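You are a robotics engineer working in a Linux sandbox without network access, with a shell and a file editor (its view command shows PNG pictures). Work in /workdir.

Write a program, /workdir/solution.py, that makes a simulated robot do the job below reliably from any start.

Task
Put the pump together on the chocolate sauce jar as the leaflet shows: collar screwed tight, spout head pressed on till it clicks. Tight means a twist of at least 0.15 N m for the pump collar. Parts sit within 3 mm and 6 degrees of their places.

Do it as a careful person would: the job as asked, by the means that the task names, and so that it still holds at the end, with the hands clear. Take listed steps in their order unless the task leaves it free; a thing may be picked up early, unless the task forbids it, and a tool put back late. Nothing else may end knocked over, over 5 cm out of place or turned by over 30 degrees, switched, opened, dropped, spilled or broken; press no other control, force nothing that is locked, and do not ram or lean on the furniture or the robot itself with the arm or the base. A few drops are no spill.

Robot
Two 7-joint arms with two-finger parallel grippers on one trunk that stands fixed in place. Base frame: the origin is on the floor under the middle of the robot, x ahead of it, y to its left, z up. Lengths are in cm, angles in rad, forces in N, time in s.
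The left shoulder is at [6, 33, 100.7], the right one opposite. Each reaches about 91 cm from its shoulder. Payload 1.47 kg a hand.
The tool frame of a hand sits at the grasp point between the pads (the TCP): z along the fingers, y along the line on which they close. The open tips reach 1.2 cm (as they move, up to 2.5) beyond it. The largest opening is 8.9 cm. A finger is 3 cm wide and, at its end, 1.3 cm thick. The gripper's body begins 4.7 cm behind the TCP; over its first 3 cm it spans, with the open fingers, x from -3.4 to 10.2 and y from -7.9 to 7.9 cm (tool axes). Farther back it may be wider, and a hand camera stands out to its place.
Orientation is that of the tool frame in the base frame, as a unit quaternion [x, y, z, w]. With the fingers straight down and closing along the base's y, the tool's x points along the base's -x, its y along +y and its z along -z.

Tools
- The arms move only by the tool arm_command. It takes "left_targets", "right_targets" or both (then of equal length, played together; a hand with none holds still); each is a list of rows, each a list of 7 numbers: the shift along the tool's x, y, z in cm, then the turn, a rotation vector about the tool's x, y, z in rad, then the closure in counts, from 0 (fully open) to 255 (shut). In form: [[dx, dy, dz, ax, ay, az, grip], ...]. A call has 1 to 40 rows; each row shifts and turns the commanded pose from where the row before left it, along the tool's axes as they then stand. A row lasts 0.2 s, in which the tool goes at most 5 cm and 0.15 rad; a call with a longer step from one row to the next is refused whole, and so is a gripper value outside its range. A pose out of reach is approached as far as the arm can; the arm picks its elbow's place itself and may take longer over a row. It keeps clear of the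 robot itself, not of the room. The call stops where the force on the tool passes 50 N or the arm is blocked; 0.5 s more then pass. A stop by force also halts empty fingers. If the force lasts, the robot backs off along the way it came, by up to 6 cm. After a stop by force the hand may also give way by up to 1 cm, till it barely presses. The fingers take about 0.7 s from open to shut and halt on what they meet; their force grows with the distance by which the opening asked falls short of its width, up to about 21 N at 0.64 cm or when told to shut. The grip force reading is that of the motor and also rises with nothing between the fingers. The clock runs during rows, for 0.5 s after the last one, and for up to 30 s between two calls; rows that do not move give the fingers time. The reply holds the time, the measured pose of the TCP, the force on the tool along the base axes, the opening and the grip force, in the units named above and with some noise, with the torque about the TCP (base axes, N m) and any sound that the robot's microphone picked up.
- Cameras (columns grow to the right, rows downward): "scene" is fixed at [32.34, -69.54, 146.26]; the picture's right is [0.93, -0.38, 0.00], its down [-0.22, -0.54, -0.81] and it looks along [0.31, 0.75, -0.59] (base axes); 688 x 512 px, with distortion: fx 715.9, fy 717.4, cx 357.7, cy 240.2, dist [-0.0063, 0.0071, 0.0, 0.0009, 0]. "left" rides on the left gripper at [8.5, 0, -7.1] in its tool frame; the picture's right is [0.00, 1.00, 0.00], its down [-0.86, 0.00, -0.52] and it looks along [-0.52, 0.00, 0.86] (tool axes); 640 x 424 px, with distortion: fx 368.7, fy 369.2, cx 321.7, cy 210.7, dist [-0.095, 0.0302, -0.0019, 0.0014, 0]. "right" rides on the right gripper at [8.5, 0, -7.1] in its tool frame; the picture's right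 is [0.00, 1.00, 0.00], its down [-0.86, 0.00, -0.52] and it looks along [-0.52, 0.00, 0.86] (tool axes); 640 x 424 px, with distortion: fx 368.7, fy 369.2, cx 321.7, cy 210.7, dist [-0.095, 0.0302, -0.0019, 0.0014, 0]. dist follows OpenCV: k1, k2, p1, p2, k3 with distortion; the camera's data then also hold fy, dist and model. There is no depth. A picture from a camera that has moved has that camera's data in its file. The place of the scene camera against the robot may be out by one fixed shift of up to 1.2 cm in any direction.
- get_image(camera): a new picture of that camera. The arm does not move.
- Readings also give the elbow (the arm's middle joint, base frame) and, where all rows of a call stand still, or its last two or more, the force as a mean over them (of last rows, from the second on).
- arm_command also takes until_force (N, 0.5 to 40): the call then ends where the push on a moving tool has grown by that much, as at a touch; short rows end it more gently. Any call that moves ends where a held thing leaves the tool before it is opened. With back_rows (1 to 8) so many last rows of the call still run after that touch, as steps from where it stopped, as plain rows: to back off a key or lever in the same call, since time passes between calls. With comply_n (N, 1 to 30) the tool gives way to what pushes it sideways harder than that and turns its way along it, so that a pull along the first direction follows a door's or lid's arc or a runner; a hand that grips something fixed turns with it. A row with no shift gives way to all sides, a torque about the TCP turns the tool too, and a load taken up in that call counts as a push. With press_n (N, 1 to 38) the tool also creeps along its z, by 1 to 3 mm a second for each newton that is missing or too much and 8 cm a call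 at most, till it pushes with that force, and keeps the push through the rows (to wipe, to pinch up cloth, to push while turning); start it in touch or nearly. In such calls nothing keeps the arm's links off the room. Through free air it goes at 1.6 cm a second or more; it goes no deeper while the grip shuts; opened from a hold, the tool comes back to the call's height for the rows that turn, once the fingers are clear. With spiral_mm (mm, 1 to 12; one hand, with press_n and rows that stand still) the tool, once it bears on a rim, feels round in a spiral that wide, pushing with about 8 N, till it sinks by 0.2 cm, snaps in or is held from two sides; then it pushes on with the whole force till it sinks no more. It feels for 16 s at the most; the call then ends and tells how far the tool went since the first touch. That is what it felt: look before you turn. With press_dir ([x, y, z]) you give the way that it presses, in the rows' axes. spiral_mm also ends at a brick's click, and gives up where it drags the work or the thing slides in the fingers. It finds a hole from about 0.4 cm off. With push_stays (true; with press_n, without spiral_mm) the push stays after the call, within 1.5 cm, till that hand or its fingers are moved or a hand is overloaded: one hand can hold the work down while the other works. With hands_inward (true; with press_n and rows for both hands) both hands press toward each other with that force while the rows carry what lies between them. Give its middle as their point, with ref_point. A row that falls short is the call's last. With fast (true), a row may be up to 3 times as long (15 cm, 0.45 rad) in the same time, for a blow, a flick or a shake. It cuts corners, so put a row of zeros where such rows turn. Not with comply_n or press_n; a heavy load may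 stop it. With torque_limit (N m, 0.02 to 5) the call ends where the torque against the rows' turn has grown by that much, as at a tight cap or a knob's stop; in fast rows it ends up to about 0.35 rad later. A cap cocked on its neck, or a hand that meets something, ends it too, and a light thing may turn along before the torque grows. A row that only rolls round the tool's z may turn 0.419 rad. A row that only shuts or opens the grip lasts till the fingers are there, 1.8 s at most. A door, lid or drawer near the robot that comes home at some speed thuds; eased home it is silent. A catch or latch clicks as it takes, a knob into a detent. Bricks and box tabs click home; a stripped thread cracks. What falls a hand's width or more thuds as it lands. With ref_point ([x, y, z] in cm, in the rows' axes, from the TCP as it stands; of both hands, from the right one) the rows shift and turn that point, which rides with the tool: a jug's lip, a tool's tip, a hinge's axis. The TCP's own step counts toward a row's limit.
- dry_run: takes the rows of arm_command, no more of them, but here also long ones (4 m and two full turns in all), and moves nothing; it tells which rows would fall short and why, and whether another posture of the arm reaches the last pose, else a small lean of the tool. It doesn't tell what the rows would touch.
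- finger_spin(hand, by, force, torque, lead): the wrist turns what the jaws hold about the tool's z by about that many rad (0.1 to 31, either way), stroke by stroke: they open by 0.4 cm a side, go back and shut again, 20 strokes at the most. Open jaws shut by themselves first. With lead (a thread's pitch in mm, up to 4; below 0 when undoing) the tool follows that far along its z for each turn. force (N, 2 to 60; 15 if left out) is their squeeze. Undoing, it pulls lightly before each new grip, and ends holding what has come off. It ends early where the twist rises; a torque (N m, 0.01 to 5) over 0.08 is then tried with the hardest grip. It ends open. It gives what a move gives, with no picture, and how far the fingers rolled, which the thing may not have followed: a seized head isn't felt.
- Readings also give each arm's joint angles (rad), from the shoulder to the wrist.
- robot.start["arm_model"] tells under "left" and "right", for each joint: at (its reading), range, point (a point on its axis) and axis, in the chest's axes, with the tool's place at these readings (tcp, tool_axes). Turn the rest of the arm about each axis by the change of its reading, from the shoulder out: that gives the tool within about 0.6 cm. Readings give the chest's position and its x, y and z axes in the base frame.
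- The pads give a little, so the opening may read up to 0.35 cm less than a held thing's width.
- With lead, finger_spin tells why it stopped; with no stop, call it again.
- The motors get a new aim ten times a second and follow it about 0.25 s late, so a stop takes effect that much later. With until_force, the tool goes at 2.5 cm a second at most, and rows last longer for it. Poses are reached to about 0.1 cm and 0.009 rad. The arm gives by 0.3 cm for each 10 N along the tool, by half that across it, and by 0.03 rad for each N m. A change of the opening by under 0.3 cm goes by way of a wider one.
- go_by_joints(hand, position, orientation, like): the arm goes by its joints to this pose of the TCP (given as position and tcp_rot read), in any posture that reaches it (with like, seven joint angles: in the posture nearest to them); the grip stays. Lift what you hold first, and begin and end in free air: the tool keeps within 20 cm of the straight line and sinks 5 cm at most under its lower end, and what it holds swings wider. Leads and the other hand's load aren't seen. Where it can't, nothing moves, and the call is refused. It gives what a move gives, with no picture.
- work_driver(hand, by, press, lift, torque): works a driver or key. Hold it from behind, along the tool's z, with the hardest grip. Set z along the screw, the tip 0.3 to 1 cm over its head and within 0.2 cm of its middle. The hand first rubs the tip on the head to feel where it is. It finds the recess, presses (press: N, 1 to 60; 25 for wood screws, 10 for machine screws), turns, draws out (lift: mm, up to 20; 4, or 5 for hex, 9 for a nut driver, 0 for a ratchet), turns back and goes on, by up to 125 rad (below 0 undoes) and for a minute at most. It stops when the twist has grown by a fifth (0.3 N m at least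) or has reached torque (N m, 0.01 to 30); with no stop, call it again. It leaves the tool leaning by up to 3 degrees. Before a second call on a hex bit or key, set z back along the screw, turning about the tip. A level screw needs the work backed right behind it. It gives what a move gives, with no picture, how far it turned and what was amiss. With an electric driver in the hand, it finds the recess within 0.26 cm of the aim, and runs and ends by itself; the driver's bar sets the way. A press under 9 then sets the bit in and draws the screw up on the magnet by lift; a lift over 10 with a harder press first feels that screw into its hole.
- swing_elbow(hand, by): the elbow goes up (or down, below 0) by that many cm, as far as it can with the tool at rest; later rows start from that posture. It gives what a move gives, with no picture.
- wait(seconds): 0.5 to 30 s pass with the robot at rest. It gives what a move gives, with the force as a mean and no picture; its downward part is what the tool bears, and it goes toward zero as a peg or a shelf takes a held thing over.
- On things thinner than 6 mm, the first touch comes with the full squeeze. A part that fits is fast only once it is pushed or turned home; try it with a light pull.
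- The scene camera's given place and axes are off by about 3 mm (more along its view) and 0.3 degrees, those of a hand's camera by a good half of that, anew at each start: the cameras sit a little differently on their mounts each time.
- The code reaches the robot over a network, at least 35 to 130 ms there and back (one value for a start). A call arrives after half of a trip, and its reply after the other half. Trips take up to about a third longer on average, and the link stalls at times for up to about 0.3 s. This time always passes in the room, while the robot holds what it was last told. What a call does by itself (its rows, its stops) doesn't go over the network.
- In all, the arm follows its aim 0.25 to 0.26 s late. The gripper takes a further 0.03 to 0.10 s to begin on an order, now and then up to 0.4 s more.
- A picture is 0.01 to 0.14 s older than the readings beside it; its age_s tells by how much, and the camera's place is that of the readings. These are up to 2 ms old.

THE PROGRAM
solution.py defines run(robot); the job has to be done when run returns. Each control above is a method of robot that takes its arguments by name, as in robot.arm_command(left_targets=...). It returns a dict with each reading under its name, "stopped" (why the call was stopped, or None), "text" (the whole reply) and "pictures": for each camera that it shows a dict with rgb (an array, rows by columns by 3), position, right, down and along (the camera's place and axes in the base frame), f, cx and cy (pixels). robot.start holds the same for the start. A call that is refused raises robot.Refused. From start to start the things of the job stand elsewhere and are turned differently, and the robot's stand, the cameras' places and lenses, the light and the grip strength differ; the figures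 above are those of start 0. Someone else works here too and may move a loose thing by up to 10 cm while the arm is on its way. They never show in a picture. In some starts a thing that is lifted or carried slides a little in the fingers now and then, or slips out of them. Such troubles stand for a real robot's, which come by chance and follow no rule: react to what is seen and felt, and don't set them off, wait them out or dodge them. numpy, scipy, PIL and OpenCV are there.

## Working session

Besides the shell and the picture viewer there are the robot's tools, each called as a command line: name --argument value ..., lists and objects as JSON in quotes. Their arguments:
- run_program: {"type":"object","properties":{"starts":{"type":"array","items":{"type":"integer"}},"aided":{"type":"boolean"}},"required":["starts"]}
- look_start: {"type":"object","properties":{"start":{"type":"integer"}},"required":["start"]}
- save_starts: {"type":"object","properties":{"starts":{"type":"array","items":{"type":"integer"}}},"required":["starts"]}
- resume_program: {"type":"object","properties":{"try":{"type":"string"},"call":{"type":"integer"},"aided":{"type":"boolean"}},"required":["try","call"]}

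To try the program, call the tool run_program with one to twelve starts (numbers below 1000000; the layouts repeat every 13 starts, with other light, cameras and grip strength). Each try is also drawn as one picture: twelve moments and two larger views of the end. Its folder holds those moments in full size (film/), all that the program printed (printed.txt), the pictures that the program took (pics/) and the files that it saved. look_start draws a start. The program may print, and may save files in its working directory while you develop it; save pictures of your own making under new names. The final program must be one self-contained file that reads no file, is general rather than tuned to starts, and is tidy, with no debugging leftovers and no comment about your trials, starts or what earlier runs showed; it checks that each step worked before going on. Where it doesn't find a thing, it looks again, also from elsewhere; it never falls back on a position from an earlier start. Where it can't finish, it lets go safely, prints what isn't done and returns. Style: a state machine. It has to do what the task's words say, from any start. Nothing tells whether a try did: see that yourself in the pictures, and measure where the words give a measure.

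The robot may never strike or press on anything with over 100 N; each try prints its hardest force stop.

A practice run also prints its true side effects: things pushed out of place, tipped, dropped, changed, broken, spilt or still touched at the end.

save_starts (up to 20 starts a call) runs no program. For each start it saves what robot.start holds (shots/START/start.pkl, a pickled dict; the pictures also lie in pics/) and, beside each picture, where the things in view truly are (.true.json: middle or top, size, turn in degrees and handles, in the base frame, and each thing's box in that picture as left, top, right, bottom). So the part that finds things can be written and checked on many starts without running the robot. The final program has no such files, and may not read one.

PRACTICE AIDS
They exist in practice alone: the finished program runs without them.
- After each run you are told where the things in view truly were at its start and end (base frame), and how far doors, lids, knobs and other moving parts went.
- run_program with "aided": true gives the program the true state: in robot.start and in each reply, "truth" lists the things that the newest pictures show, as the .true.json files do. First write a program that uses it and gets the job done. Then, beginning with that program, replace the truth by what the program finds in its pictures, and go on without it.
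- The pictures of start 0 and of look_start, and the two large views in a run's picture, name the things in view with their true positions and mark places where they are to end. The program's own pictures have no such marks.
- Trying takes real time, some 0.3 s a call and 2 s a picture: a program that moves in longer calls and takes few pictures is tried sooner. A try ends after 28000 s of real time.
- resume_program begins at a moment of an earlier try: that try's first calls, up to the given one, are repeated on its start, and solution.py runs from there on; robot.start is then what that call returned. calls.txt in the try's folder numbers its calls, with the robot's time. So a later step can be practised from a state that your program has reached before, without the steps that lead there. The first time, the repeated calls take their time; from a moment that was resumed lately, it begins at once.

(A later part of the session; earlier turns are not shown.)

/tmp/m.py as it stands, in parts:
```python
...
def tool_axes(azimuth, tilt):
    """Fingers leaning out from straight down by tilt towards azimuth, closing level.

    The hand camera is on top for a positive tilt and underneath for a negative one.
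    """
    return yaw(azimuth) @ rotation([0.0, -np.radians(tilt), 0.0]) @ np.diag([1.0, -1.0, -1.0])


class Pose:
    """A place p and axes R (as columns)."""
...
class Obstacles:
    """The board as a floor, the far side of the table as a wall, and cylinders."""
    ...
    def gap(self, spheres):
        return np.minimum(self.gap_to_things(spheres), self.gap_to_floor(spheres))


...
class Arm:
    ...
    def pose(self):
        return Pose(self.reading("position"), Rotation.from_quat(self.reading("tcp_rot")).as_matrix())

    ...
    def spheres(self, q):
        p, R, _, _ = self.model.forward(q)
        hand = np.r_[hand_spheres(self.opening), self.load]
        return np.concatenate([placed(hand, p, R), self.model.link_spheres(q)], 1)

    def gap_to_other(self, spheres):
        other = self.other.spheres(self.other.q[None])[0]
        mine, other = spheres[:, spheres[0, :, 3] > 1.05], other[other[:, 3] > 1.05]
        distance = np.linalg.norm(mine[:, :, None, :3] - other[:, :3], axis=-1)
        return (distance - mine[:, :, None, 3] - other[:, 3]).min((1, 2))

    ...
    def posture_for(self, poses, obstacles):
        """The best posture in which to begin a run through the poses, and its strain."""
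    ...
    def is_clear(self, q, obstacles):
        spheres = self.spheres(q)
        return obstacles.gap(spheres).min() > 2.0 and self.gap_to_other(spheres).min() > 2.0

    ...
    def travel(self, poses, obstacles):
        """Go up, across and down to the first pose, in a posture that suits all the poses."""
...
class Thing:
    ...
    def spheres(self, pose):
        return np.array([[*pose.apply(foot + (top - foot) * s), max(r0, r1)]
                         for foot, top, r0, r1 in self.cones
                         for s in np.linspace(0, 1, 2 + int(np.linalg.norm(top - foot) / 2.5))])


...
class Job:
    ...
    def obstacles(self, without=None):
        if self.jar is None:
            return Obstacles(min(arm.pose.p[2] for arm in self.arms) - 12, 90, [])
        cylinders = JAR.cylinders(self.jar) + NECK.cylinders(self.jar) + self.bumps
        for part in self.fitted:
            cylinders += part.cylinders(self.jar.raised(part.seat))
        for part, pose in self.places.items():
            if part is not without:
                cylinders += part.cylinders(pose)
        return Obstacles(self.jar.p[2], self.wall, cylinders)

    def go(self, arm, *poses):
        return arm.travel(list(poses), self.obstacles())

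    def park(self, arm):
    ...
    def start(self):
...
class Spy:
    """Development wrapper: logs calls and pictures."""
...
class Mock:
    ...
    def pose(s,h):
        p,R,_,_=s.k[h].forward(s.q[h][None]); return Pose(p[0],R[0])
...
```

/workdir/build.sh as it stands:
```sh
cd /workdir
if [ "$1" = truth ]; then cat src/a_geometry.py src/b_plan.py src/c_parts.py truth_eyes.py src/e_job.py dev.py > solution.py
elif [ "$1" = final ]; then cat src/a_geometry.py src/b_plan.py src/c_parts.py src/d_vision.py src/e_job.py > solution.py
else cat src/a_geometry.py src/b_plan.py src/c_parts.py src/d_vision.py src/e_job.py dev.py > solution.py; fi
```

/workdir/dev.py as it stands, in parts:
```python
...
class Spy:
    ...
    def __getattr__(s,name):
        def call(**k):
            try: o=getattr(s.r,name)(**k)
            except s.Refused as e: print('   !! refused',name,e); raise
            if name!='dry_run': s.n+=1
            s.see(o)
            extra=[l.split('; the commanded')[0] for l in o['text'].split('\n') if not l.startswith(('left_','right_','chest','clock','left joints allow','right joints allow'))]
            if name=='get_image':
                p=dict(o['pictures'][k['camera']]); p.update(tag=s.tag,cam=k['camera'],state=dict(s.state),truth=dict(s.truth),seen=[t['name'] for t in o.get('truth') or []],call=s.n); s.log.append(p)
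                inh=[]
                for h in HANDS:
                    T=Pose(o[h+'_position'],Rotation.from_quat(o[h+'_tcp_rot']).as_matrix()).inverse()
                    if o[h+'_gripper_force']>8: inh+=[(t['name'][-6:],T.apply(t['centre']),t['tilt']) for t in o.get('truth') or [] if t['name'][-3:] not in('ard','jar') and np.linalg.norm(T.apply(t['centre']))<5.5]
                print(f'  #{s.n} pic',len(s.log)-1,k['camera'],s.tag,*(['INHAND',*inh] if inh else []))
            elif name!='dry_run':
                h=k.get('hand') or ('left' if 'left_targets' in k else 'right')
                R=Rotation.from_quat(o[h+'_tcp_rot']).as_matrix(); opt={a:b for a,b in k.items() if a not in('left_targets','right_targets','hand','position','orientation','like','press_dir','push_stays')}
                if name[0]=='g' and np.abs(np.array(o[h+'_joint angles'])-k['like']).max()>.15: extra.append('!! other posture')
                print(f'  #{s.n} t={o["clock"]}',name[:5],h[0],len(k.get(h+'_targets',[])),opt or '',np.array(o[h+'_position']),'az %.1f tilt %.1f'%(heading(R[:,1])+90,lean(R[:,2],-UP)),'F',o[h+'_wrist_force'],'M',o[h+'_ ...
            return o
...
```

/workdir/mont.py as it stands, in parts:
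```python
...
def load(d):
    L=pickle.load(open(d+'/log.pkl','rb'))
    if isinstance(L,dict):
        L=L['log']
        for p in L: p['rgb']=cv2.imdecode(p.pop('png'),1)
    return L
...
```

```bash
cd /workdir; sed -i "s/T=Pose(o\[h+'_position'\],Rotation.from_quat(o\[h+'_tcp_rot'\])/T=Pose(s.state[h+'_position'],Rotation.from_quat(s.state[h+'_tcp_rot'])/; s/if o\[h+'_gripper_force'\]>8/if s.state[h+'_gripper_force']>8/" dev.py; grep -n "s.state\[h" dev.py | cut -c1-160; sh build.sh truth; head -5 runs/022_start10/trace.txt | cut -c1-220; ls shots; python3 - <<'E'
import pickle,glob,numpy as np
for i in range(13):
    s=pickle.load(open(f'shots/{i}/start.pkl','rb'))
    print(i,s['left_position'],s['left_tcp_rot'],s['right_position'],s['right_tcp_rot'],s['left_joint angles'])
E
```

```text
21:                    T=Pose(s.state[h+'_position'],Rotation.from_quat(s.state[h+'_tcp_rot']).as_matrix()).inverse()
22:                    if s.state[h+'_gripper_force']>8: inh+=[(t['name'][-6:],T.apply(t['centre']),t['tilt']) for t in o.get('truth') or [] if t['name'][-3:] n
STATE START barrel
  #1 t=1.5 go_by l 0  [ 45.25  61.8  102.52] az 161.0 tilt 7.7 F [-0.1, 0.2, 0.0] M [0.03, 0.01, -0.02] w 8.87 0.1 q [-0.32  0.08 -0.27  1.77 -0.1   1.35  2.25] !! other posture
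  #2 t=2.8 go_by l 0  [ 45.87  56.39 102.91] az 141.2 tilt 17.1 F [0.4, -0.9, -0.7] M [0.01, -0.02, -0.01] w 8.87 0.2 q [-0.53  0.04  0.14  1.81 -0.27  1.43  2.13]
  #3 t=3.9 go_by l 0  [ 46.42  51.11 103.35] az 121.8 tilt 26.9 F [0.4, -0.4, -0.1] M [-0.02, 0.03, -0.01] w 8.87 0.1 q [-0.43  0.02  0.23  1.85 -0.42  1.5   2.  ] !! other posture
  #4 t=5.5 go_by l 0  [ 47.02  45.76 103.77] az 103.8 tilt 37.0 F [0.3, -0.2, 0.1] M [0.0, 0.0, -0.02] w 8.87 0.1 q [-0.31  0.01  0.33  1.9  -0.57  1.56  1.87] !! other posture
0
1
10
11
12
2
3
4
5
6
7
8
9
0 [43.71, 15.12, 104.35] [0.0, 1.0, 0.0, 0.0] [37.2, -12.22, 112.38] [0.0, 1.0, 0.0, 0.0] [0.621, -0.211, -0.161, 2.042, -0.035, 1.307, -2.669]
1 [33.27, 20.66, 112.55] [0.0, 1.0, 0.0, 0.0] [37.54, -11.15, 107.2] [0.0, 1.0, 0.0, 0.0] [1.173, -0.682, -0.466, 2.094, -0.288, 1.672, -2.37]
2 [35.25, 17.02, 109.46] [0.0, 1.0, 0.0, 0.0] [44.2, -13.74, 105.64] [0.0, 1.0, 0.0, 0.0] [1.089, -0.548, -0.426, 2.128, -0.216, 1.524, -2.412]
3 [40.05, 23.2, 104.2] [0.0, 1.0, 0.0, 0.001] [43.24, -16.51, 104.56] [0.0, 1.0, 0.0, 0.0] [1.426, -0.731, -0.833, 2.204, -0.52, 1.492, -2.356]
4 [36.82, 13.33, 111.68] [0.0, 1.0, 0.0, 0.0] [42.2, -19.04, 106.73] [0.0, 1.0, 0.0, 0.001] [0.721, -0.368, -0.119, 1.974, -0.042, 1.534, -2.531]
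5 [38.06, 9.2, 113.76] [0.0, 1.0, 0.0, 0.0] [40.44, -22.5, 107.53] [0.0, 1.0, 0.0, 0.0] [0.766, -0.241, -0.106, 1.803, -0.026, 1.58, -2.478]
6 [37.48, 27.18, 113.67] [0.0, 1.0, 0.0, 0.0] [38.66, -6.25, 106.5] [0.0, 1.0, 0.0, 0.0] [0.874, -0.583, -0.456, 2.012, -0.246, 1.662, -2.677]
7 [48.46, 42.99, 108.42] [0.0, 1.0, 0.0, 0.0] [38.59, -6.63, 109.47] [0.0, 1.0, 0.0, 0.0] [-1.513, -0.363, 1.072, 1.85, 0.318, 1.477, 2.639]
8 [35.48, 16.6, 109.71] [0.0, 1.0, 0.0, 0.0] [41.07, -21.33, 107.67] [0.0, 1.0, 0.0, 0.0] [0.922, -0.501, -0.305, 2.112, -0.145, 1.51, -2.48]
9 [42.02, 19.39, 107.42] [0.0, 1.0, 0.0, 0.0] [37.45, -11.44, 111.26] [0.0, 1.0, 0.0, 0.0] [1.014, -0.379, -0.534, 2.051, -0.192, 1.424, -2.601]
10 [44.68, 67.19, 102.06] [0.0, 1.0, 0.0, 0.0] [35.72, -16.07, 110.85] [0.0, 1.0, 0.0, 0.0] [-0.41, 0.136, -0.337, 1.731, 0.047, 1.283, 2.384]
11 [42.71, 17.81, 105.7] [0.0, 1.0, 0.0, 0.0] [35.92, -15.6, 108.7] [0.0, 1.0, 0.0, 0.0] [0.684, -0.288, -0.253, 2.068, -0.073, 1.353, -2.683]
12 [36.71, 13.62, 112.71] [0.0, 1.0, 0.0, 0.0] [41.16, -21.14, 108.61] [0.0, 1.0, 0.0, 0.0] [0.944, -0.387, -0.291, 1.944, -0.11, 1.569, -2.468]
```

run_program --starts '[1]' --aided true

```text
start 1: the program ran to its end; ended at 0 s after 2 calls; force stops 0; side effects: none; picture: runs/023_start1/film.png
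truly, at the start (base frame, cm): pump barrel middle [69.2, 30.6, 76.3], turned -115.0 degrees; pump spring middle [68.4, 19.3, 76.8], turned -32.0 degrees; pump plunger middle [67.5, 15.0, 79.0], turned -90.0 degrees; pump collar middle [61.6, 12.2, 76.2], turned -50.0 degrees; spout head middle [65.7, -25.6, 76.3], turned -11.0 degrees
truly, at the end (base frame, cm): pump barrel middle [69.2, 30.6, 76.3], turned -115.0 degrees; pump spring middle [68.4, 19.3, 76.8], turned -32.0 degrees; pump plunger middle [67.5, 15.0, 79.0], turned -90.0 degrees; pump collar middle [61.6, 12.2, 76.2], turned -50.0 degrees; spout head middle [65.7, -25.6, 76.3], turned -11.0 degrees
CRASH
```

```bash
cd /workdir; cat runs/023_start1/trace.txt | cut -c1-220 | tail -30; cat mock.py | head -50
```

```text
STATE START barrel
  #1 pic 0 left survey
  #2 pic 1 right survey
Traceback (most recent call last):
  File "solution.py", line 919, in run
    try: real_run(spy)
         ~~~~~~~~^^^^^
  File "solution.py", line 879, in run
    Job(robot).run()
    ~~~~~~~~~~~~~~^^
  File "solution.py", line 604, in run
    state = getattr(self, state.name.lower())()
  File "solution.py", line 646, in start
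    self.jar = self.eyes.find_jar(views)
               ~~~~~~~~~~~~~~~~~~^^^^^^^
  File "solution.py", line 536, in find_jar
    t=s.r.truth['chocolate sauce jar']; return Pose([*t['centre'][:2],74.8],yaw(t['yaw']-90))
      ~~~~~~~~~^^^^^^^^^^^^^^^^^^^^^^^
KeyError: 'chocolate sauce jar'

CRASH
import json,sys
class Mock:
    class Refused(Exception): pass
    def __init__(s,i):
        s.start=pickle.load(open(f'/workdir/shots/{i}/start.pkl','rb')); s.k={h:Kinematics(s.start,h) for h in HANDS}
        T={}
        for c in ['scene','left','right']:
            for t in json.load(open(f'/workdir/shots/{i}/pics/000_{c}.true.json'))['things']: T[t['name']]=t
        c=np.array(T['pump plunger']['centre'])+[7,-14,2.7]
        T.setdefault('chocolate sauce jar',dict(name='chocolate sauce jar',centre=list(c),yaw=-90,tilt=0))
        s.start['truth']=list(T.values()); s.T=T; s.held={}
        s.q={h:np.array(s.start[h+'_joint angles']) for h in HANDS}; s.w={h:8.89 for h in HANDS}; s.clock=0; s.strokes=0
    def pose(s,h):
        p,R,_,_=s.k[h].forward(s.q[h][None]); return Pose(p[0],R[0])
    def reply(s):
        o={'stopped':None,'text':'','clock':round(s.clock,1),'pictures':{}}
        for h in HANDS:
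            P=s.pose(h)
            if h in s.held: n,c=s.held[h]; s.T[n]=dict(s.T[n],centre=list(P.apply(c)))
            o.update({h+'_position':P.p,h+'_tcp_rot':Rotation.from_matrix(P.R).as_quat(),h+'_joint angles':s.q[h],h+'_width':round(s.w[h],2),h+'_wrist_force':[0,0,0],h+'_moment':[0,0,0],h+'_gripper_force':0})
        o['truth']=list(s.T.values())
        return o
    def arm_command(s,**k):
        h='left' if 'left_targets' in k else 'right'; P=s.pose(h)
        for r in k[h+'_targets']:
            P=P@Pose(r[:3],rotation(r[3:6])); q,ok=s.k[h].solve(P,s.q[h][None],4); s.q[h]=q[0]; s.clock+=.2
            if not ok[0]: print('   !! short',h,P.p,q)
        if r[6]<255: s.w[h]=8.89*(1-r[6]/255); s.held.pop(h,None)
        elif h not in s.held:
            p=JOB.part; s.w[h]=p.holds[0].width if not hasattr(JOB,'gw') else JOB.gw; s.held[h]=(TN[p.name],P.inverse().apply(s.T[TN[p.name]]['centre']))
            if p is BARREL and np.linalg.norm(s.held[h][1])>5: s.w[h]=3.55
        s.clock+=.5; o=s.reply()
        if 'torque_limit' in k:
            s.strokes+=1
            if s.strokes>10: o['stopped']='torque'
        return o
    def go_by_joints(s,hand,position,orientation,like):
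        s.clock+=.4+1.3*np.abs(s.q[hand]-like).max(); s.q[hand]=np.array(like); return s.reply()
    def get_image(s,camera):
        o=s.reply(); o['pictures']={camera:dict(s.start['pictures'][camera])}; return o
for i in map(int,sys.argv[1:]):
    t=time.time(); print('STATE ==========',i); spy=Spy(Mock(i)); JOB=Job(spy)
    try: JOB.run()
    except Stuck as e: print('STATE stuck',e)
    print('STATE end calls',spy.n,'clock',spy.state['clock'],'cpu %.0f'%(time.time()-t))
```

```bash
cd /workdir; cat > /tmp/t.py <<'E'
for i in range(13):
    spy=Spy(Mock(i)); J=Job(spy); JOB=J
    for arm in J.arms:
        goal=Pose([50, arm.model.side * 19, 106], tool_axes(0, 38)); ob=J.obstacles()
        q,st=arm.posture_for([goal],ob)
        print('R',i,arm.hand,'q0',arm.q,'goal',q,round(st,2),'clear0',arm.is_clear(arm.q[None],ob),ob.gap(arm.spheres(arm.q[None])),arm.gap_to_other(arm.spheres(arm.q[None])),'go',J.go(arm,goal))
E
cat solution.py mock.py /tmp/t.py > /tmp/m.py; python3 /tmp/m.py | grep '^R' | cut -c1-200 | head -30
```

```text
R 0 left q0 [ 0.62 -0.21 -0.16  2.04 -0.04  1.31 -2.67] goal None inf clear0 False [0.37] [13.84] go False
R 0 right q0 [ 1.02 -0.35 -0.34  1.92 -0.12  1.55 -2.44] goal None inf clear0 False [0.37] [13.84] go False
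R 1 left q0 [ 1.17 -0.68 -0.47  2.09 -0.29  1.67 -2.37] goal None inf clear0 False [-2.51] [16.3] go False
R 1 right q0 [ 0.94 -0.34 -0.28  2.06 -0.09  1.4  -2.45] goal None inf clear0 False [-2.51] [16.3] go False
R 2 left q0 [ 1.09 -0.55 -0.43  2.13 -0.22  1.52 -2.41] goal None inf clear0 False [-0.95] [16.65] go False
R 2 right q0 [ 1.07 -0.21 -0.54  1.97 -0.11  1.35 -2.58] goal None inf clear0 False [-0.95] [16.65] go False
R 3 left q0 [ 1.43 -0.73 -0.83  2.2  -0.52  1.49 -2.36] goal None inf clear0 False [0.49] [23.09] go False
R 3 right q0 [ 1.47 -0.42 -0.88  2.06 -0.33  1.37 -2.44] goal None inf clear0 False [0.49] [23.09] go False
R 4 left q0 [ 0.72 -0.37 -0.12  1.97 -0.04  1.53 -2.53] goal None inf clear0 False [-2.03] [17.05] go False
R 4 right q0 [ 1.43 -0.51 -0.83  2.05 -0.37  1.46 -2.43] goal None inf clear0 False [-2.03] [17.05] go False
R 5 left q0 [ 0.77 -0.24 -0.11  1.8  -0.03  1.58 -2.48] goal None inf clear0 False [-2.82] [16.13] go False
R 5 right q0 [ 1.35 -0.63 -0.76  2.1  -0.42  1.52 -2.43] goal None inf clear0 False [-2.82] [16.13] go False
R 6 left q0 [ 0.87 -0.58 -0.46  2.01 -0.25  1.66 -2.68] goal None inf clear0 False [-1.8] [17.97] go False
R 6 right q0 [ 0.65 -0.19  0.03  1.97  0.01  1.37 -2.46] goal None inf clear0 False [-1.8] [17.97] go False
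R 7 left q0 [-1.51 -0.36  1.07  1.85  0.32  1.48  2.64] goal None inf clear0 False [-3.72] [25.89] go False
R 7 right q0 [ 0.67 -0.2   0.01  1.89  0.    1.45 -2.46] goal None inf clear0 False [-3.72] [25.89] go False
R 8 left q0 [ 0.92 -0.5  -0.3   2.11 -0.14  1.51 -2.48] goal None inf clear0 False [-2.98] [21.81] go False
R 8 right q0 [ 1.38 -0.58 -0.78  2.07 -0.4   1.51 -2.43] goal None inf clear0 False [-2.98] [21.81] go False
R 9 left q0 [ 1.01 -0.38 -0.53  2.05 -0.19  1.42 -2.6 ] goal None inf clear0 False [-2.71] [15.11] go False
R 9 right q0 [ 0.96 -0.33 -0.29  1.94 -0.09  1.52 -2.45] goal None inf clear0 False [-2.71] [15.11] go False
R 10 left q0 [-0.41  0.14 -0.34  1.73  0.05  1.28  2.38] goal [-1.36  1.07  2.22  2.37 -1.4   1.36  1.25] 0.04 clear0 True [2.63] [41.32] go True
R 10 right q0 [ 1.06 -0.5  -0.4   2.06 -0.19  1.55 -2.43] goal None inf clear0 False [-1.31] [21.45] go False
R 11 left q0 [ 0.68 -0.29 -0.25  2.07 -0.07  1.35 -2.68] goal None inf clear0 False [-0.99] [18.08] go False
R 11 right q0 [ 1.02 -0.49 -0.37  2.12 -0.17  1.48 -2.44] goal None inf clear0 False [-0.99] [18.08] go False
R 12 left q0 [ 0.94 -0.39 -0.29  1.94 -0.11  1.57 -2.47] goal None inf clear0 False [-3.91] [18.85] go False
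R 12 right q0 [ 1.38 -0.57 -0.78  2.04 -0.39  1.53 -2.44] goal None inf clear0 False [-3.91] [18.85] go False
```

```bash
cd /workdir; python3 - <<'E'
s=open('src/e_job.py').read()
s=s.replace("return Obstacles(min(arm.pose.p[2] for arm in self.arms) - 12, 90, [])","return Obstacles(self.arms[0].model.shoulder[2] - 14, 90, [])")
s=s.replace("""        return arm.travel(list(poses), self.obstacles())
""","""        done = arm.travel(list(poses), self.obstacles())
        if not done: print('   !! no route', arm.hand, poses[0].p)
        return done
""")
open('src/e_job.py','w').write(s)
E
sh build.sh truth; cat solution.py mock.py /tmp/t.py > /tmp/m.py; python3 /tmp/m.py | grep '^R' | cut -c1-200 | grep -c 'go True'; cat solution.py mock.py > /tmp/m.py; python3 /tmp/m.py 0 1 2 3 4 5 6 7 8 9 10 11 12 | grep -E '!!|STATE (end|stuck|==)' | cut -c1-150 | head -60
```

```text
25
STATE ========== 0
STATE end calls 373 clock 361.2 cpu 20
STATE ========== 1
STATE end calls 404 clock 394.1 cpu 19
STATE ========== 2
STATE end calls 398 clock 384.8 cpu 23
STATE ========== 3
STATE end calls 397 clock 376.5 cpu 24
STATE ========== 4
STATE end calls 398 clock 374.6 cpu 23
STATE ========== 5
STATE end calls 381 clock 371.8 cpu 24
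STATE ========== 6
   !! no route left [ 50.  19. 106.]
STATE end calls 370 clock 362.7 cpu 24
STATE ========== 7
STATE end calls 377 clock 364.4 cpu 18
STATE ========== 8
STATE end calls 379 clock 370.6 cpu 19
STATE ========== 9
STATE end calls 391 clock 378.4 cpu 21
STATE ========== 10
STATE end calls 378 clock 368.5 cpu 23
STATE ========== 11
STATE end calls 386 clock 370.6 cpu 20
STATE ========== 12
STATE end calls 398 clock 378.7 cpu 20
```

```bash
cd /workdir; python3 /tmp/m.py 1 > /tmp/o.txt; grep -c go_by /tmp/o.txt; grep -c arm_c /tmp/o.txt; grep -c pic /tmp/o.txt; sed -n 1,140p /tmp/o.txt | cut -c1-190 | sed 's/F \[0, 0, 0\] M \[0, 0, 0\]//' | awk 'NR<75'
```

```text
206
151
47
STATE ========== 1
STATE START barrel
  #1 t=1.7 arm_c l 6  [ 33.33  20.66 124.52] az 180.0 tilt 0.1  w 8.89 0 
  #2 t=2.6 go_by l 0  [ 34.94  20.49 124.29] az 205.5 tilt 14.8  w 8.89 0 q [ 0.94 -0.39 -0.2   1.61 -0.35  1.95 -2.08] 
  #3 t=3.4 go_by l 0  [ 36.62  20.33 124.04] az 229.0 tilt 27.5  w 8.89 0 q [ 0.68 -0.31  0.07  1.62 -0.47  1.95 -1.73] 
  #4 t=4.3 go_by l 0  [ 38.29  20.16 123.78] az 248.2 tilt 38.5  w 8.89 0 q [ 0.42 -0.25  0.34  1.63 -0.59  1.95 -1.38] 
  #5 t=5.1 go_by l 0  [ 39.96  20.   123.53] az 262.6 tilt 48.0  w 8.89 0 q [ 0.16 -0.19  0.62  1.63 -0.7   1.96 -1.04] 
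  #6 t=6.0 go_by l 0  [ 41.63  19.83 123.27] az -85.9 tilt 55.5  w 8.89 0 q [-0.12 -0.13  0.92  1.62 -0.81  1.99 -0.69] 
  #7 t=6.8 go_by l 0  [ 43.31  19.66 123.02] az -73.2 tilt 59.7  w 8.89 0 q [-0.42 -0.06  1.27  1.6  -0.91  2.03 -0.34] 
  #8 t=7.8 go_by l 0  [ 44.98  19.5  122.76] az -51.1 tilt 57.0  w 8.89 0 q [-0.75  0.08  1.68  1.56 -1.    2.07  0.01] 
  #9 t=8.7 go_by l 0  [ 46.65  19.33 122.51] az -25.0 tilt 41.9  w 8.89 0 q [-1.02  0.38  2.11  1.59 -1.05  2.02  0.36] 
  #10 t=9.6 go_by l 0  [ 48.33  19.17 122.25] az -11.7 tilt 31.8  w 8.89 0 q [-1.16  0.74  2.35  1.76 -1.1   1.81  0.7 ] 
  #11 t=10.4 go_by l 0  [ 50.  19. 122.] az -0.0 tilt 38.0  w 8.89 0 q [-1.24  0.92  2.41  1.93 -1.21  1.61  1.05] 
  #12 t=12.7 arm_c l 9  [ 50.  19. 106.] az -0.0 tilt 38.0  w 8.89 0 
  #13 pic 0 left survey
  #14 t=13.7 go_by r 0  [ 38.95 -12.02 107.12] az 158.8 tilt 14.0  w 8.89 0 q [ 0.7  -0.28  0.01  2.04 -0.24  1.43 -2.04] 
  #15 t=14.6 go_by r 0  [ 40.33 -12.9  106.98] az 137.9 tilt 27.2  w 8.89 0 q [ 0.46 -0.23  0.3   2.02 -0.4   1.46 -1.63] 
  #16 t=15.5 go_by r 0  [ 41.71 -13.77 106.84] az 120.1 tilt 39.4  w 8.89 0 q [ 0.21 -0.18  0.6   2.01 -0.56  1.51 -1.22] 
  #17 t=16.5 go_by r 0  [ 43.09 -14.64 106.7 ] az 107.2 tilt 50.1  w 8.89 0 q [-0.07 -0.12  0.92  2.01 -0.71  1.57 -0.8 ] 
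  #18 t=17.4 go_by r 0  [ 44.47 -15.51 106.56] az 96.9 tilt 57.9  w 8.89 0 q [-0.4  -0.05  1.29  2.01 -0.86  1.64 -0.39] 
  #19 t=18.3 go_by r 0  [ 45.85 -16.38 106.42] az 80.3 tilt 57.9  w 8.89 0 q [-0.77  0.12  1.71  2.   -0.99  1.72  0.02] 
  #20 t=19.3 go_by r 0  [ 47.24 -17.26 106.28] az 44.0 tilt 42.8  w 8.89 0 q [-1.09  0.48  2.07  2.07 -1.1   1.69  0.43] 
  #21 t=20.2 go_by r 0  [ 48.62 -18.13 106.14] az 17.1 tilt 32.7  w 8.89 0 q [-1.25  0.89  2.21  2.23 -1.24  1.53  0.84] 
  #22 t=21.1 go_by r 0  [ 50. -19. 106.] az -0.0 tilt 38.0  w 8.89 0 q [-1.34  1.1   2.22  2.37 -1.42  1.39  1.25] 
  #23 t=21.8 arm_c r 1  [ 50. -19. 106.] az -0.0 tilt 38.0  w 8.89 0 
  #24 pic 1 right survey
  #25 t=22.6 go_by r 0  [ 48.   -24.75 106.2 ] az 1.7 tilt 34.3  w 8.89 0 q [-1.58  1.13  2.3   2.42 -1.27  1.35  1.05] 
  #26 t=23.3 go_by r 0  [ 46.  -30.5 106.4] az 2.3 tilt 31.5  w 8.89 0 q [-1.83  1.15  2.36  2.46 -1.12  1.3   0.84] 
  #27 t=24.0 go_by r 0  [ 44.   -36.25 106.6 ] az 1.6 tilt 30.0  w 8.89 0 q [-2.08  1.17  2.39  2.49 -1.    1.25  0.64] 
  #28 t=24.7 go_by r 0  [ 42.  -42.  106.8] az 0.0 tilt 30.0  w 8.89 0 q [-2.33  1.18  2.41  2.51 -0.89  1.18  0.44] 
  #29 t=25.4 arm_c r 1  [ 42.  -42.  106.8] az 0.0 tilt 30.0  w 8.89 0 
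  #30 t=26.5 go_by l 0  [ 57.16  14.74 103.35] az -22.7 tilt 31.0  w 8.89 0 q [-1.13  1.13  1.93  2.09 -1.28  1.16  0.74] 
  #31 t=27.6 go_by l 0  [ 64.33  10.49 100.7 ] az -43.5 tilt 36.5  w 8.89 0 q [-0.92  1.16  1.68  1.83 -1.13  0.93  0.22] 
  #32 t=28.6 go_by l 0  [71.49  6.23 98.05] az -60.1 tilt 45.0  w 8.89 0 q [-0.68  1.18  1.46  1.59 -0.98  0.69 -0.29] 
  #33 t=29.3 arm_c l 1  [71.49  6.23 98.05] az -60.1 tilt 45.0  w 8.89 0 
  #34 pic 2 left calib
  #35 t=30.1 go_by l 0  [70.49  6.06 97.34] az -60.7 tilt 54.2  w 8.89 0 q [-0.75  1.17  1.39  1.72 -0.77  0.44 -0.43] 
  #36 t=30.8 go_by l 0  [69.5   5.89 96.63] az -58.5 tilt 63.6  w 8.89 0 q [-0.79  1.15  1.32  1.87 -0.57  0.15 -0.56] 
  #37 t=31.7 go_by l 0  [68.51  5.71 95.92] az -52.8 tilt 71.2  w 8.89 0 q [-0.78  1.14  1.28  2.02 -0.36 -0.17 -0.7 ] 
  #38 t=32.5 go_by l 0  [67.51  5.54 95.21] az -44.0 tilt 75.4  w 8.89 0 q [-0.71  1.12  1.25  2.14 -0.14 -0.5  -0.84] 
  #39 t=33.3 go_by l 0  [66.52  5.37 94.49] az -33.9 tilt 76.1  w 8.89 0 q [-0.58  1.1   1.23  2.18  0.08 -0.82 -0.97] 
  #40 t=34.0 go_by l 0  [65.53  5.2  93.78] az -25.1 tilt 75.0  w 8.89 0 q [-0.44  1.1   1.23  2.15  0.27 -1.06 -1.11] 
  #41 t=34.7 arm_c l 1  [65.53  5.2  93.78] az -25.1 tilt 75.0  w 8.89 0 
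  #42 pic 3 left calib
  #43 t=35.6 go_by l 0  [65.91  4.54 94.32] az -32.5 tilt 76.1  w 8.89 0 q [-0.54  1.05  1.18  2.18  0.05 -0.83 -0.78] 
  #44 t=36.4 go_by l 0  [66.28  3.89 94.85] az -40.1 tilt 73.7  w 8.89 0 q [-0.63  1.01  1.16  2.15 -0.21 -0.54 -0.45] 
  #45 t=37.2 go_by l 0  [66.66  3.23 95.38] az -42.8 tilt 66.3  w 8.89 0 q [-0.68  0.96  1.16  2.05 -0.46 -0.22 -0.11] 
  #46 t=38.1 go_by l 0  [67.04  2.58 95.92] az -38.5 tilt 55.1  w 8.89 0 q [-0.66  0.9   1.18  1.92 -0.7   0.1   0.22] 
  #47 t=38.9 go_by l 0  [67.42  1.92 96.45] az -29.3 tilt 43.3  w 8.89 0 q [-0.59  0.85  1.2   1.79 -0.93  0.4   0.55] 
  #48 t=39.7 go_by l 0  [67.8   1.27 96.99] az -17.7 tilt 35.6  w 8.89 0 q [-0.47  0.82  1.22  1.68 -1.17  0.69  0.89] 
  #49 t=40.5 go_by l 0  [68.18  0.61 97.52] az -4.4 tilt 36.9  w 8.89 0 q [-0.34  0.82  1.23  1.6  -1.41  0.97  1.22] 
  #50 t=41.4 go_by l 0  [68.55 -0.04 98.05] az 9.9 tilt 45.0  w 8.89 0 q [-0.21  0.87  1.24  1.55 -1.65  1.21  1.55] 
  #51 t=42.1 arm_c l 1  [68.55 -0.04 98.05] az 9.9 tilt 45.0  w 8.89 0 
  #52 pic 4 left calib
  #53 t=46.2 arm_c l 18  [ 42.   42.  106.8] az 0.0 tilt 30.0  w 8.89 0 
  #54 t=47.0 go_by r 0  [ 45.32 -36.51 105.71] az 4.0 tilt 27.9  w 8.89 0 q [-2.05  1.16  2.31  2.45 -0.96  1.22  0.57] 
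  #55 t=47.7 go_by r 0  [ 48.63 -31.02 104.61] az 6.1 tilt 26.3  w 8.89 0 q [-1.77  1.13  2.2   2.36 -1.05  1.24  0.71] 
  #56 t=48.5 go_by r 0  [ 51.95 -25.54 103.52] az 6.5 tilt 25.4  w 8.89 0 q [-1.5   1.1   2.1   2.26 -1.14  1.27  0.84] 
  #57 t=49.2 go_by r 0  [ 55.27 -20.05 102.43] az 5.2 tilt 25.4  w 8.89 0 q [-1.24  1.06  1.98  2.14 -1.25  1.29  0.98] 
  #58 t=49.9 go_by r 0  [ 58.58 -14.56 101.33] az 2.7 tilt 27.2  w 8.89 0 q [-0.99  1.02  1.85  2.01 -1.36  1.31  1.12] 
  #59 t=50.7 go_by r 0  [ 61.9   -9.07 100.24] az -0.9 tilt 31.2  w 8.89 0 q [-0.73  0.98  1.71  1.86 -1.49  1.33  1.25] 
  #60 t=51.4 go_by r 0  [65.22 -3.58 99.15] az -4.9 tilt 37.3  w 8.89 0 q [-0.46  0.97  1.54  1.7  -1.62  1.33  1.39] 
  #61 t=52.2 go_by r 0  [68.53  1.9  98.05] az -8.6 tilt 45.0  w 8.89 0 q [-0.2   0.99  1.36  1.52 -1.76  1.32  1.52] 
  #62 t=52.9 arm_c r 1  [68.53  1.9  98.05] az -8.6 tilt 45.0  w 8.89 0 
  #63 pic 5 right calib
  #64 t=53.6 go_by r 0  [68.17  1.24 97.52] az 4.2 tilt 38.5  w 8.89 0 q [-0.29  0.9   1.29  1.56 -1.53  1.07  1.25] 
  #65 t=54.4 go_by r 0  [67.81  0.58 96.99] az 15.8 tilt 35.8  w 8.89 0 q [-0.38  0.83  1.21  1.63 -1.28  0.79  0.98] 
  #66 t=55.1 go_by r 0  [67.44 -0.09 96.45] az 25.5 tilt 39.3  w 8.89 0 q [-0.46  0.78  1.13  1.73 -1.04  0.49  0.72] 
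  #67 t=55.9 go_by r 0  [67.08 -0.75 95.92] az 33.0 tilt 47.4  w 8.89 0 q [-0.51  0.75  1.05  1.85 -0.8   0.19  0.45] 
  #68 t=56.7 go_by r 0  [66.72 -1.41 95.38] az 37.5 tilt 56.7  w 8.89 0 q [-0.5   0.73  0.97  1.98 -0.56 -0.12  0.18] 
  #69 t=57.6 go_by r 0  [66.35 -2.08 94.85] az 37.6 tilt 65.4  w 8.89 0 q [-0.42  0.72  0.89  2.1  -0.31 -0.44 -0.09] 
  #70 t=58.3 go_by r 0  [65.99 -2.74 94.32] az 33.0 tilt 71.6  w 8.89 0 q [-0.3   0.75  0.84  2.16 -0.05 -0.74 -0.36] 
  #71 t=59.1 go_by r 0  [65.63 -3.4  93.78] az 26.4 tilt 75.0  w 8.89 0 q [-0.17  0.79  0.82  2.15  0.18 -0.97 -0.63] 
  #72 t=59.8 arm_c r 1  [65.63 -3.4  93.78] az 26.4 tilt 75.0  w 8.89 0 
```

run_program --starts '[1]' --aided true

```text
start 1: the program ran to its end; ended at 567 s after 443 calls; force stops 0; side effects: none; picture: runs/024_start1/film.png
truly, at the start (base frame, cm): pump barrel middle [69.2, 30.6, 76.3], turned -115.0 degrees; pump spring middle [68.4, 19.3, 76.8], turned -32.0 degrees; pump plunger middle [67.5, 15.0, 79.0], turned -90.0 degrees; pump collar middle [61.6, 12.2, 76.2], turned -50.0 degrees; spout head middle [65.7, -25.6, 76.3], turned -11.0 degrees
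truly, at the end (base frame, cm): pump plunger middle [74.0, 1.2, 90.9], turned -130.0 degrees; pump collar middle [74.0, 1.2, 88.8], turned -95.0 degrees; spout head middle [76.1, 1.5, 95.6], turned 97.0 degrees
  #443 t=567.2 arm_c r 18  [ 41.97 -42.1  106.78] az 0.1 tilt 29.8 F [0.1, -0.3, -1.0] M [0.02, 0.01, 0.01] w 6.02 0.1
```

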